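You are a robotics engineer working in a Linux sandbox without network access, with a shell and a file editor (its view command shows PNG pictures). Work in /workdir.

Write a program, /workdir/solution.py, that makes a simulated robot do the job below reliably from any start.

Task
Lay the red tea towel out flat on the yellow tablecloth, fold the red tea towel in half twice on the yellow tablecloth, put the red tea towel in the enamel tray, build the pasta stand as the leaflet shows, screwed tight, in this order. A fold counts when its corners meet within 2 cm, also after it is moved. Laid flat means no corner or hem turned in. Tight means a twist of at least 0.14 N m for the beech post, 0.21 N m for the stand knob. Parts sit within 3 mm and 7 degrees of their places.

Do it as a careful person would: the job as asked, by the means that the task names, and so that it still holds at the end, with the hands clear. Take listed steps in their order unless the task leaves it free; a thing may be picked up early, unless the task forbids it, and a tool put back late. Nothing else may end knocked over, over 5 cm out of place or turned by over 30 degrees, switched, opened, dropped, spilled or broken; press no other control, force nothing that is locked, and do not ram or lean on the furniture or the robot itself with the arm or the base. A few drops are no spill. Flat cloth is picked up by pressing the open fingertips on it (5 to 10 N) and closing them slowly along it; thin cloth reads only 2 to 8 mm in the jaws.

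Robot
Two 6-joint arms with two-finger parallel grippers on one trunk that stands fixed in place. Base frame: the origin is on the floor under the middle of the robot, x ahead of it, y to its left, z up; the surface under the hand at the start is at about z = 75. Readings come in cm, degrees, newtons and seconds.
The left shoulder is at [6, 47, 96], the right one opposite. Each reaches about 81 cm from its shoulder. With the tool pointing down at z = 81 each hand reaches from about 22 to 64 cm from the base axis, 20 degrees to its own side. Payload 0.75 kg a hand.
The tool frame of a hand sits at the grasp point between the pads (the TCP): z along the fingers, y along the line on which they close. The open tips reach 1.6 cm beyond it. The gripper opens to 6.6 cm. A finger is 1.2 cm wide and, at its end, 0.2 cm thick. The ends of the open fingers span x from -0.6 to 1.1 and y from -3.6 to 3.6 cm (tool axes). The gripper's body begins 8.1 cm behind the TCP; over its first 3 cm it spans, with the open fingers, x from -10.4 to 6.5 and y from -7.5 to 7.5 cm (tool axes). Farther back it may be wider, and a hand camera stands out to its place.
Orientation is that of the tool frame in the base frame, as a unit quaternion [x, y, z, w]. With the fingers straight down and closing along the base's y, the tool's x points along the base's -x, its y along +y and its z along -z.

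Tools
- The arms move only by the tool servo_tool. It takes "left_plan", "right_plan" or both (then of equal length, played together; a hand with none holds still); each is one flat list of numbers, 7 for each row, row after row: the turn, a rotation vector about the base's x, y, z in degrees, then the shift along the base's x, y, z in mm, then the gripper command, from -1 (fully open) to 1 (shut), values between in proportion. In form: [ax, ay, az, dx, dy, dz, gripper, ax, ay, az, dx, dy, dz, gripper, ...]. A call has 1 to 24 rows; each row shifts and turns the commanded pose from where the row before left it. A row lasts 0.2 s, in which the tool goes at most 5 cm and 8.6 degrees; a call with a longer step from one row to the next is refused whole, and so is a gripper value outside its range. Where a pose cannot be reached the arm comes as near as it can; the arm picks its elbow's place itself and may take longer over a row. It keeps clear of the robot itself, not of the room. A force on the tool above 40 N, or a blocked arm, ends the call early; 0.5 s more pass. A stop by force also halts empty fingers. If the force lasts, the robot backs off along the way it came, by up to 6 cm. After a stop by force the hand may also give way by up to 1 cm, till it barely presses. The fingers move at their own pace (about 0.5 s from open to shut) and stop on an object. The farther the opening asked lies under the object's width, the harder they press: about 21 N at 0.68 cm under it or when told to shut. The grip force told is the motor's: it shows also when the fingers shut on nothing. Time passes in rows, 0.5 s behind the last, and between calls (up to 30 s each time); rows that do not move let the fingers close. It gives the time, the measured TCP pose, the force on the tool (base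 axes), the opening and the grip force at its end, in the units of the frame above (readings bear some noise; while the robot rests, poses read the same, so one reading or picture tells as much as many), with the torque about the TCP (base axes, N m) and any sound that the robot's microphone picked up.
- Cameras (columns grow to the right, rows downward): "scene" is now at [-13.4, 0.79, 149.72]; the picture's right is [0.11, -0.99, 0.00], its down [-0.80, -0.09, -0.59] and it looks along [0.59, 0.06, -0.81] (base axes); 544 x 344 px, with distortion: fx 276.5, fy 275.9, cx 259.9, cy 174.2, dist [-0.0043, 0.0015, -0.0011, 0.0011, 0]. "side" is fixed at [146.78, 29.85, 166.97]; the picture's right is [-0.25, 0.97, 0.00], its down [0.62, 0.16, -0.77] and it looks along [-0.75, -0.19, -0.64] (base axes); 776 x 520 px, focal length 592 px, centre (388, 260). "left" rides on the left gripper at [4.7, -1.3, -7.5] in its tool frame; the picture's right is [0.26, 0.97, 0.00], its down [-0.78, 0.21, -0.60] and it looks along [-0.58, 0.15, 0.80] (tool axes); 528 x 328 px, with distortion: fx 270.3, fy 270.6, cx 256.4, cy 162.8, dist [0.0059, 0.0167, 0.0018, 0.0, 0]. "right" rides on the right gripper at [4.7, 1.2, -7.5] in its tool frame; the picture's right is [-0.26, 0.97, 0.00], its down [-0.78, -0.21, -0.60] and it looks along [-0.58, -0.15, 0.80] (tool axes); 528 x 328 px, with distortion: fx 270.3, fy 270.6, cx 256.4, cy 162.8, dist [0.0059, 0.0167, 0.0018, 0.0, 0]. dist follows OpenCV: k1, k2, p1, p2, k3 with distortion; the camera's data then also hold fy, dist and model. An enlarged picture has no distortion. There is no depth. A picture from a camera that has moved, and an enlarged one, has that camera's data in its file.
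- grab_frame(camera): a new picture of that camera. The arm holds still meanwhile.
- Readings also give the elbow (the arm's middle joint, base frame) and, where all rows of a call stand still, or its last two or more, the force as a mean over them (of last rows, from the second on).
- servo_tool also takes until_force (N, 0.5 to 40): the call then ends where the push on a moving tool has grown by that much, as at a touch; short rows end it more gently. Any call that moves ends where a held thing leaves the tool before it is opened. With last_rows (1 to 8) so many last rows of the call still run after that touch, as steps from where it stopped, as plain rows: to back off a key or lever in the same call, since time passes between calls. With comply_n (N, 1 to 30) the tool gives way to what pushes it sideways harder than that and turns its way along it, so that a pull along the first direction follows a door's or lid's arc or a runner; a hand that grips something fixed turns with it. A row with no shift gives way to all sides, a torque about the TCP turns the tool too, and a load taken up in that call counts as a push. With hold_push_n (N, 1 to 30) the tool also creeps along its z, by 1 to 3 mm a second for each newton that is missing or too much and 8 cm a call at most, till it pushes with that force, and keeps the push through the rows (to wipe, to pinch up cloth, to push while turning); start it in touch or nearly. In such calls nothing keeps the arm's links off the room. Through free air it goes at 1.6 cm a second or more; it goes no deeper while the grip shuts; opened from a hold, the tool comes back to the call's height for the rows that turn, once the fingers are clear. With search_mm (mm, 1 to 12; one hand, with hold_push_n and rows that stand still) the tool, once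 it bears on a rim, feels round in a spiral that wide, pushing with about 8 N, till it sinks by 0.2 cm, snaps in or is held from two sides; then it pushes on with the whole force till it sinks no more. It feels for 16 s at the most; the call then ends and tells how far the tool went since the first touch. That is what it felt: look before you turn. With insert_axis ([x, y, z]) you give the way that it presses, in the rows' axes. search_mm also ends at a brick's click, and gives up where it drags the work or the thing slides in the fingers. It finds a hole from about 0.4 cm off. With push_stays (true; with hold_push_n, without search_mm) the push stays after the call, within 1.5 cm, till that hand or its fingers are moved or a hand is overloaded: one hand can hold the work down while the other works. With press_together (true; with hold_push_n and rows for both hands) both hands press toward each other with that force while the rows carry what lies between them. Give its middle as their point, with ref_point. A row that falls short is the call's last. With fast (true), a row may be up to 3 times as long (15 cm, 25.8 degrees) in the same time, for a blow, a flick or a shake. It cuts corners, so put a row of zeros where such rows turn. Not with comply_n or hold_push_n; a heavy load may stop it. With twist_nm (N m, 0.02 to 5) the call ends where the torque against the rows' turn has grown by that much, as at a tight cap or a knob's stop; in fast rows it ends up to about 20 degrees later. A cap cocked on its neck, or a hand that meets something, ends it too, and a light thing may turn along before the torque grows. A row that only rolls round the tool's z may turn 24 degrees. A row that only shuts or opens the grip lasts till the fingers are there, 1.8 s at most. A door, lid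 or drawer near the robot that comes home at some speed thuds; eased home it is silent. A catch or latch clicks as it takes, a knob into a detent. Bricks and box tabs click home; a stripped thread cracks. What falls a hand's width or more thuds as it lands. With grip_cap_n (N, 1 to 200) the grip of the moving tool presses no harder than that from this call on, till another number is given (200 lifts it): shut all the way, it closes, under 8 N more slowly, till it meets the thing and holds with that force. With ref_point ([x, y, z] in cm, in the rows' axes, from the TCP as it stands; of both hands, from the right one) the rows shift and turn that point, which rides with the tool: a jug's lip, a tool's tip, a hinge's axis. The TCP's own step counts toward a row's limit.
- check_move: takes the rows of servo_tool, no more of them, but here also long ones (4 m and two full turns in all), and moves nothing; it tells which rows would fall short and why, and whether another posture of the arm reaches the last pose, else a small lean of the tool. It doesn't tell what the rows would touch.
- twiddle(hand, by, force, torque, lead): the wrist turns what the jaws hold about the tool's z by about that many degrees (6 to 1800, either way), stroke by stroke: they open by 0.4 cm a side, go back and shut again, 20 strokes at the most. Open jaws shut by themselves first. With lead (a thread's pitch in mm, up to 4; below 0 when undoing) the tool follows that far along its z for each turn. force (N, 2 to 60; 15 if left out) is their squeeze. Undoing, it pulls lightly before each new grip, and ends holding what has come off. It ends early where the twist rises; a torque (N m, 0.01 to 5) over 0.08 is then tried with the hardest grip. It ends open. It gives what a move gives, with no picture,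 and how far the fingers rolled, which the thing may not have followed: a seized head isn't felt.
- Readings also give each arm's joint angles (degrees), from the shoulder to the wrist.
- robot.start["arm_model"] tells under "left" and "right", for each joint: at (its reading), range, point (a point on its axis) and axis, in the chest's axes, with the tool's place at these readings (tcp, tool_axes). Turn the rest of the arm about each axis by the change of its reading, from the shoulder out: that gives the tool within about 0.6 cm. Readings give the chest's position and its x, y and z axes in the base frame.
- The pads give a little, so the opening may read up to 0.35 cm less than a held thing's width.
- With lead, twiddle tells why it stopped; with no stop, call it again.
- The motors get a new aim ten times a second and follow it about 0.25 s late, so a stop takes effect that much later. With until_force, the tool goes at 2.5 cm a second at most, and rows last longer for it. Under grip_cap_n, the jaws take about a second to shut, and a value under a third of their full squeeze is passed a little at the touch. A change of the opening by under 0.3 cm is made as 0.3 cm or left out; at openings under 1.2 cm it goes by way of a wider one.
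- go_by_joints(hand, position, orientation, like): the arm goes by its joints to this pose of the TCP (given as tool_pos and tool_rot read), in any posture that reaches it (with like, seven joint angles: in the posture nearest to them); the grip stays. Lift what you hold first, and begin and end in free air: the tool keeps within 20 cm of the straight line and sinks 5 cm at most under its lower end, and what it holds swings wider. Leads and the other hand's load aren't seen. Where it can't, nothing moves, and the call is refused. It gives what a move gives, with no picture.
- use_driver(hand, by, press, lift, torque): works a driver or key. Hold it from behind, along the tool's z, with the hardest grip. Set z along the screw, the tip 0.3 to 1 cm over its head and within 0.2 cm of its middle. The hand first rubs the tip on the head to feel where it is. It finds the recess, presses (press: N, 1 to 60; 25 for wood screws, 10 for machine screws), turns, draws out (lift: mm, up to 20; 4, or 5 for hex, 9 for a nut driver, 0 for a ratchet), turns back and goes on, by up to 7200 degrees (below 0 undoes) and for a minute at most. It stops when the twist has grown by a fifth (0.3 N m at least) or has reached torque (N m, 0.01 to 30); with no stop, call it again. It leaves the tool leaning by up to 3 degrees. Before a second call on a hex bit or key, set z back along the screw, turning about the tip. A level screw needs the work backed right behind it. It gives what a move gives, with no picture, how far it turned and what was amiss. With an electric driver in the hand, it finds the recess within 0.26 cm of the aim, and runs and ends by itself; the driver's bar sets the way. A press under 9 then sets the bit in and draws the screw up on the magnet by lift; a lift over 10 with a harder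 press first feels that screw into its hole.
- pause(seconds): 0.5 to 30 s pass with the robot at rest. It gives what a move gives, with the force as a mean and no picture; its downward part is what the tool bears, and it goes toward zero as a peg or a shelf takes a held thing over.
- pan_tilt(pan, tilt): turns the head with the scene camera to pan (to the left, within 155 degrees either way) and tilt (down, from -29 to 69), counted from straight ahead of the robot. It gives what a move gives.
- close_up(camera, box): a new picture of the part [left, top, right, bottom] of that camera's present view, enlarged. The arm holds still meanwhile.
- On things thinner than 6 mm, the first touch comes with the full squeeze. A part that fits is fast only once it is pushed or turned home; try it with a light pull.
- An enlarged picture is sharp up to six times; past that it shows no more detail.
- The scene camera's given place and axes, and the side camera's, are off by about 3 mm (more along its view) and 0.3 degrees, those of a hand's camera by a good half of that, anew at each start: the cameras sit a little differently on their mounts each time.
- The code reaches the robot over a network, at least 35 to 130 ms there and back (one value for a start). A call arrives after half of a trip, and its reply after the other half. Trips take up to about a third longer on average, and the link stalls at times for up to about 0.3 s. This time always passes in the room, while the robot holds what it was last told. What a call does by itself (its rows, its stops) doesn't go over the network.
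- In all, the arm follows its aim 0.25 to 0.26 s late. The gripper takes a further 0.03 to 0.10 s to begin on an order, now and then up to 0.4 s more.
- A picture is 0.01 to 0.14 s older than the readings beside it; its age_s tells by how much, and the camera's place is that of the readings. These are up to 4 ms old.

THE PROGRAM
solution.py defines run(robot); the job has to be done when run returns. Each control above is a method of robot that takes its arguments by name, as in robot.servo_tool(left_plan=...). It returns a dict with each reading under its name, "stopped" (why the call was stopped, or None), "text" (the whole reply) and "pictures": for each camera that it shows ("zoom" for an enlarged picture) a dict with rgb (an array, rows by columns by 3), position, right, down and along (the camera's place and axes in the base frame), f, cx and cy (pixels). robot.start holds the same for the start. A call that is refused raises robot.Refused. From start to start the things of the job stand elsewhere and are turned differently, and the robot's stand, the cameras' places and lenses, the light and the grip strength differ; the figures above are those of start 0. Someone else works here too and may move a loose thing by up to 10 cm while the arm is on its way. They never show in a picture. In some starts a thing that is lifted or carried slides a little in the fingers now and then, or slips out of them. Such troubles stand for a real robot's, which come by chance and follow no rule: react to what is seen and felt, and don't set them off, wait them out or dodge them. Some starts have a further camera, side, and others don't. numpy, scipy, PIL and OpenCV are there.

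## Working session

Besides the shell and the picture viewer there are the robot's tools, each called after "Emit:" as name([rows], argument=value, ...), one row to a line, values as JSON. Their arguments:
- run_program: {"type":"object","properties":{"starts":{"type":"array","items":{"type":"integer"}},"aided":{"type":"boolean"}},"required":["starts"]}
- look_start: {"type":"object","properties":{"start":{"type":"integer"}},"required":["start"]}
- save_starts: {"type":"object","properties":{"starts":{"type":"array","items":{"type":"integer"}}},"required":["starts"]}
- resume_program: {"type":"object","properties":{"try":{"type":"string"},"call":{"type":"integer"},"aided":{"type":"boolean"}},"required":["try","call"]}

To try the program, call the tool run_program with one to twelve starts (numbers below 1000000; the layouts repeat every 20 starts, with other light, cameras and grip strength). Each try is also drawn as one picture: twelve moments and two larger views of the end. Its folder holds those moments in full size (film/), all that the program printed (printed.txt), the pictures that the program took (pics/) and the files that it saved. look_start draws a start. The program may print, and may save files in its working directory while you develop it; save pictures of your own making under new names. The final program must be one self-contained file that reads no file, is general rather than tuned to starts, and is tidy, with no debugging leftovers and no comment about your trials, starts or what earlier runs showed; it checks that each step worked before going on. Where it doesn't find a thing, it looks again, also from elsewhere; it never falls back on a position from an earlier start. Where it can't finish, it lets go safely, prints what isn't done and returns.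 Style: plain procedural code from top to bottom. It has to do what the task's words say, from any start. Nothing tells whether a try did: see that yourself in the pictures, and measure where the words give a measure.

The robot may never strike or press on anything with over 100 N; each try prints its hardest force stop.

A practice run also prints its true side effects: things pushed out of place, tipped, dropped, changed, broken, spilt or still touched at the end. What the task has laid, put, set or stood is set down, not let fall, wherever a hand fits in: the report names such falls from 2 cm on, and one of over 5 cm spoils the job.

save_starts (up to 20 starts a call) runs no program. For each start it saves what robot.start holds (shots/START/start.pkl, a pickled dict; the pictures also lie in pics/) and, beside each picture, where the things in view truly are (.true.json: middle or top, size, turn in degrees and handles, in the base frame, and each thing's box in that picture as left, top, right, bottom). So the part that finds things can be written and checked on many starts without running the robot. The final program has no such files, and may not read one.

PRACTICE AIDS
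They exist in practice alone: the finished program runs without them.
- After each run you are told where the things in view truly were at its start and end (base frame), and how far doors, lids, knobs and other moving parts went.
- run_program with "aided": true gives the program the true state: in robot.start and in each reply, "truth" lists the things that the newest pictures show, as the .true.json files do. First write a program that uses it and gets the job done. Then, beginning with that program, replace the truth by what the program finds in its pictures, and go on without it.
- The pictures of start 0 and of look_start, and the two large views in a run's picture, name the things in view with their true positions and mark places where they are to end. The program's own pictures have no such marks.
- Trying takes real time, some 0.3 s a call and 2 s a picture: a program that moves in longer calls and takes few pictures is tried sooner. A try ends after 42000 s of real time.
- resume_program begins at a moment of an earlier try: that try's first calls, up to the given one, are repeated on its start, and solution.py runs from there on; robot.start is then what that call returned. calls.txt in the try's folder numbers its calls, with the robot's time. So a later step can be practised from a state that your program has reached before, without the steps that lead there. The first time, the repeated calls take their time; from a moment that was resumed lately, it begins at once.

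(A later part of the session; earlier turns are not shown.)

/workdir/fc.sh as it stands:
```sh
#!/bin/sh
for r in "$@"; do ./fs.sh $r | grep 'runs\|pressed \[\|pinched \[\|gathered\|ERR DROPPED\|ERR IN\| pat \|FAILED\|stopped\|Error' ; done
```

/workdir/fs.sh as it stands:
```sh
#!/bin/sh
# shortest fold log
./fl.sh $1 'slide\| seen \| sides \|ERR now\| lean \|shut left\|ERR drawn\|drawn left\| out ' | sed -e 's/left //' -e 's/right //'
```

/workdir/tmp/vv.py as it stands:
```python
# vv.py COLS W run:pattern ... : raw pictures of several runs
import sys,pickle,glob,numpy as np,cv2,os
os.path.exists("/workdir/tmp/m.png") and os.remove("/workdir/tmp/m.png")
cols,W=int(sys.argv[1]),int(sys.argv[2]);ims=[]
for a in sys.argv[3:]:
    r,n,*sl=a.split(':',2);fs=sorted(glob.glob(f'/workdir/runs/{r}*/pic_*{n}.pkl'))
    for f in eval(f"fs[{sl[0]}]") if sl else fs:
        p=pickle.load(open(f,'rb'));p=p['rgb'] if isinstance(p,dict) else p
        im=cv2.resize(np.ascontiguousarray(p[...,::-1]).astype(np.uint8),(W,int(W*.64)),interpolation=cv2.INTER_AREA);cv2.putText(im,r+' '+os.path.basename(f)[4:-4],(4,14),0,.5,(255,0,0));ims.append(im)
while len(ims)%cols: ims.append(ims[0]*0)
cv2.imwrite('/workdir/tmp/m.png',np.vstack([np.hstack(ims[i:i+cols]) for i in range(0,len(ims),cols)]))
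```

Emit:
resume_program(try="133_start3", call=261, aided=true)

```text
start 3: the program ran to its end; ended at 513 s after 36 calls; force stops 0; side effects: towel tray was pushed out of place; picture: runs/137_start3/film.png
truly, at the start (base frame, cm): red tea towel middle [46.3, 26.5, 75.9], its own corners [[29.9, 33.9, 75.1], [28.1, 20.8, 75.1], [63.4, 20.1, 75.1], [61.7, 34.9, 75.1]], 51% lying open; yellow tablecloth top [58.6, 16.1, 75.0], turned -90.0 degrees; towel tray top [41.3, 52.3, 75.4], turned -93.0 degrees; marble foot middle [50.1, 3.1, 77.6], turned -90.0 degrees; walnut hub middle [34.6, 5.1, 77.0], turned -90.0 degrees; brass washer middle [49.1, -12.9, 76.9], turned -90.0 degrees; drying rod middle [36.1, -2.4, 77.1], turned -90.0 degrees; drying rod middle [36.1, -6.2, 77.1], turned -90.0 degrees; drying rod middle [36.1, -10.0, 77.1], turned -90.0 degrees; drying rod middle [36.1, -13.8, 77.1], turned -90.0 degrees; drying rod middle [36.1, -17.6, 77.1], turned -90.0 degrees; drying rod middle [36.1, -21.4, 77.1], turned -90.0 degrees; drying rod middle [36.1, -25.2, 77.1], turned -90.0 degrees; drying rod middle [36.1, -29.0, 77.1], turned -90.0 degrees; beech post middle [55.6, -17.8, 77.7], turned 0.0 degrees; stand knob middle [49.1, -20.9, 77.4], turned -90.0 degrees
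truly, at the end (base frame, cm): red tea towel middle [32.3, 46.6, 76.5], its own corners [[32.8, 59.4, 77.2], [31.8, 37.4, 76.8], [31.8, 58.0, 75.5], [31.6, 59.6, 75.5]], 26% lying open; yellow tablecloth top [58.6, 16.1, 75.0], turned -90.0 degrees; towel tray top [34.4, 49.2, 75.4], turned 170.0 degrees; marble foot middle [50.1, 3.1, 77.6], turned -90.0 degrees; walnut hub middle [37.7, 4.6, 77.0], turned -91.0 degrees; brass washer middle [49.1, -12.9, 76.9], turned -90.0 degrees; drying rod middle [36.1, -2.4, 77.1], turned -90.0 degrees; drying rod middle [36.1, -6.2, 77.1], turned -90.0 degrees; drying rod middle [36.1, -10.0, 77.1], turned -90.0 degrees; drying rod middle [36.1, -13.8, 77.1], turned -90.0 degrees; drying rod middle [36.1, -17.6, 77.1], turned -90.0 degrees; drying rod middle [36.1, -21.4, 77.1], turned -90.0 degrees; drying rod middle [36.1, -25.2, 77.1], turned -90.0 degrees; drying rod middle [36.1, -29.0, 77.1], turned -90.0 degrees; beech post middle [55.6, -17.8, 77.7], turned 0.0 degrees; stand knob middle [49.1, -20.9, 77.4], turned -90.0 degrees
```

Emit:
resume_program(try="133_start3", call=261, aided=true)

```text
start 3: the program ran to its end; ended at 526 s after 35 calls; force stops 0; side effects: towel tray was pushed out of place; picture: runs/138_start3/film.png
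truly, at the start (base frame, cm): red tea towel middle [46.3, 26.5, 75.9], its own corners [[29.9, 33.9, 75.1], [28.1, 20.8, 75.1], [63.4, 20.1, 75.1], [61.7, 34.9, 75.1]], 51% lying open; yellow tablecloth top [58.6, 16.1, 75.0], turned -90.0 degrees; towel tray top [41.3, 52.3, 75.4], turned -93.0 degrees; marble foot middle [50.1, 3.1, 77.6], turned -90.0 degrees; walnut hub middle [34.6, 5.1, 77.0], turned -90.0 degrees; brass washer middle [49.1, -12.9, 76.9], turned -90.0 degrees; drying rod middle [36.1, -2.4, 77.1], turned -90.0 degrees; drying rod middle [36.1, -6.2, 77.1], turned -90.0 degrees; drying rod middle [36.1, -10.0, 77.1], turned -90.0 degrees; drying rod middle [36.1, -13.8, 77.1], turned -90.0 degrees; drying rod middle [36.1, -17.6, 77.1], turned -90.0 degrees; drying rod middle [36.1, -21.4, 77.1], turned -90.0 degrees; drying rod middle [36.1, -25.2, 77.1], turned -90.0 degrees; drying rod middle [36.1, -29.0, 77.1], turned -90.0 degrees; beech post middle [55.6, -17.8, 77.7], turned 0.0 degrees; stand knob middle [49.1, -20.9, 77.4], turned -90.0 degrees
truly, at the end (base frame, cm): red tea towel middle [33.4, 46.1, 76.3], its own corners [[30.5, 57.9, 77.1], [24.4, 46.3, 78.9], [31.2, 55.7, 75.5], [29.9, 58.0, 75.5]], 27% lying open; yellow tablecloth top [58.6, 16.1, 75.0], turned -90.0 degrees; towel tray top [34.4, 49.1, 75.4], turned 170.0 degrees; marble foot middle [50.1, 3.1, 77.6], turned -90.0 degrees; walnut hub middle [37.7, 4.6, 77.0], turned -91.0 degrees; brass washer middle [49.1, -12.9, 76.9], turned -90.0 degrees; drying rod middle [36.1, -2.4, 77.1], turned -90.0 degrees; drying rod middle [36.1, -6.2, 77.1], turned -90.0 degrees; drying rod middle [36.1, -10.0, 77.1], turned -90.0 degrees; drying rod middle [36.1,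 -13.8, 77.1], turned -90.0 degrees; drying rod middle [36.1, -17.6, 77.1], turned -90.0 degrees; drying rod middle [36.1, -21.4, 77.1], turned -90.0 degrees; drying rod middle [36.1, -25.2, 77.1], turned -90.0 degrees; drying rod middle [36.1, -29.0, 77.1], turned -90.0 degrees; beech post middle [55.6, -17.8, 77.7], turned 0.0 degrees; stand knob middle [49.1, -20.9, 77.4], turned -90.0 degrees
```

```bash
cd /workdir; ./fc.sh 137 138; python3 tmp/vv.py 2 500 137:_s 138:_s
```

```text
runs/137_start3
#281 pressed [28.8 30. 75. ] o6.6
#282 pinched [28.5 26.7 75.1] o0.54
#283 pinched [28.4 26.5 75.2] o0.39
#283 gathered 26.3 31.9| 26.0 27.2 77.0|26.0 28.9 78.3|26.7 26.9 80.2| 
#289 ERR DROPPED W2.4 32:2.1(1.2,-0.2,1.7) 12:1.6(0.2,-1.6,0.0) 13:2.4(-1.0,-1.4,-1.7)
#292 pat [30.6 56.9 76.3] o0.0
#292 pat 32.2 37.6 76.8|32.2 58.2 75.5|32.0 59.9 75.5|33.2 59.6 77.2| 
#295 ERR IN W2.4 32:2.1(1.2,-0.2,1.7) 12:1.6(0.2,-1.6,0.0) 13:2.4(-1.0,-1.4,-1.7)
runs/138_start3
#279 pressed [28.3 30.3 75. ] o6.57
#280 pinched [28. 27.1 75.2] o0.66
#282 pinched [27.9 26.7 75.2] o0.69
#282 gathered 25.7 28.2 76.4|25.8 27.9 76.5|25.9 30.1 76.4|25.1 25.6 78.6| 
#288 ERR DROPPED W2.8 32:1.7(0.6,-0.1,1.6) 12:2.6(1.3,-2.3,0.0) 13:2.8(0.7,-2.2,-1.6)
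#291 pat [30.6 56.8 76.4] o0.0
#291 pat 24.8 46.5 78.9|31.6 56.0 75.5|30.3 58.2 75.5|31.1 58.4 76.6| 
#294 ERR IN W2.8 32:1.7(0.6,-0.1,1.6) 12:2.6(1.3,-2.3,0.0) 13:2.8(0.7,-2.2,-1.6)
```

View /workdir/tmp/m.png

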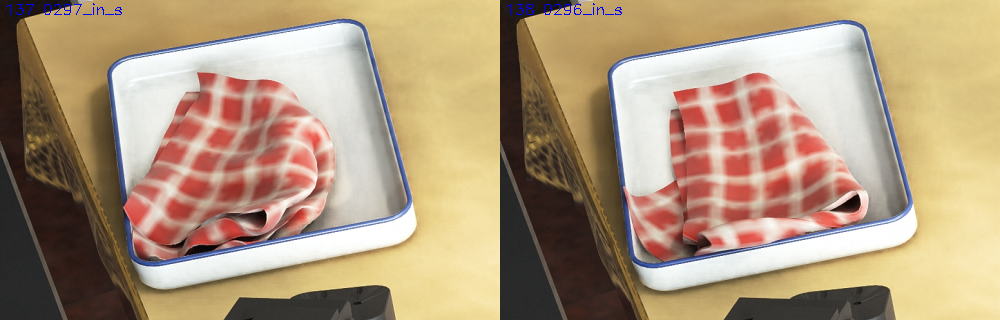

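```bash
cd /workdir && wc -l src/*.py | tail -80
```

```text
    72 src/_e.py
   174 src/cloth.py
   414 src/core.py
    57 src/dev.py
    34 src/e1.py
    30 src/e10.py
    36 src/e11.py
    31 src/e12.py
    25 src/e13.py
    21 src/e14.py
    37 src/e15.py
    42 src/e16.py
    22 src/e17.py
    49 src/e18.py
    43 src/e19.py
    28 src/e2.py
    27 src/e20.py
    26 src/e21.py
     5 src/e22.py
    14 src/e23.py
     7 src/e24.py
     9 src/e25.py
     5 src/e26.py
    17 src/e27.py
     8 src/e28.py
    11 src/e29.py
    33 src/e3.py
    15 src/e30.py
    16 src/e31.py
     6 src/e32.py
    20 src/e33.py
     8 src/e34.py
    15 src/e35.py
     4 src/e36.py
     7 src/e37.py
    71 src/e38.py
    12 src/e39.py
    40 src/e4.py
     5 src/e40.py
    11 src/e41.py
     8 src/e42.py
    15 src/e43.py
     4 src/e44.py
     7 src/e45.py
     8 src/e46.py
     6 src/e47.py
    18 src/e48.py
    24 src/e49.py
    71 src/e5.py
    26 src/e50.py
    23 src/e51.py
    34 src/e52.py
    19 src/e53.py
     8 src/e54.py
     4 src/e55.py
    56 src/e6.py
    24 src/e7.py
    23 src/e8.py
    25 src/e9.py
    35 src/exp1.py
    26 src/exp2.py
    40 src/main.py
   222 src/parts.py
    13 src/s1.py
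     5 src/s10.py
     8 src/s2.py
    27 src/s3.py
     8 src/s4.py
    16 src/s5.py
    14 src/s6.py
    44 src/s7.py
    11 src/s8.py
    10 src/s9.py
   597 src/stand.py
     5 src/t1.py
   632 src/towel.py
   355 src/vision.py
    68 src/x.py
  4046 total
```

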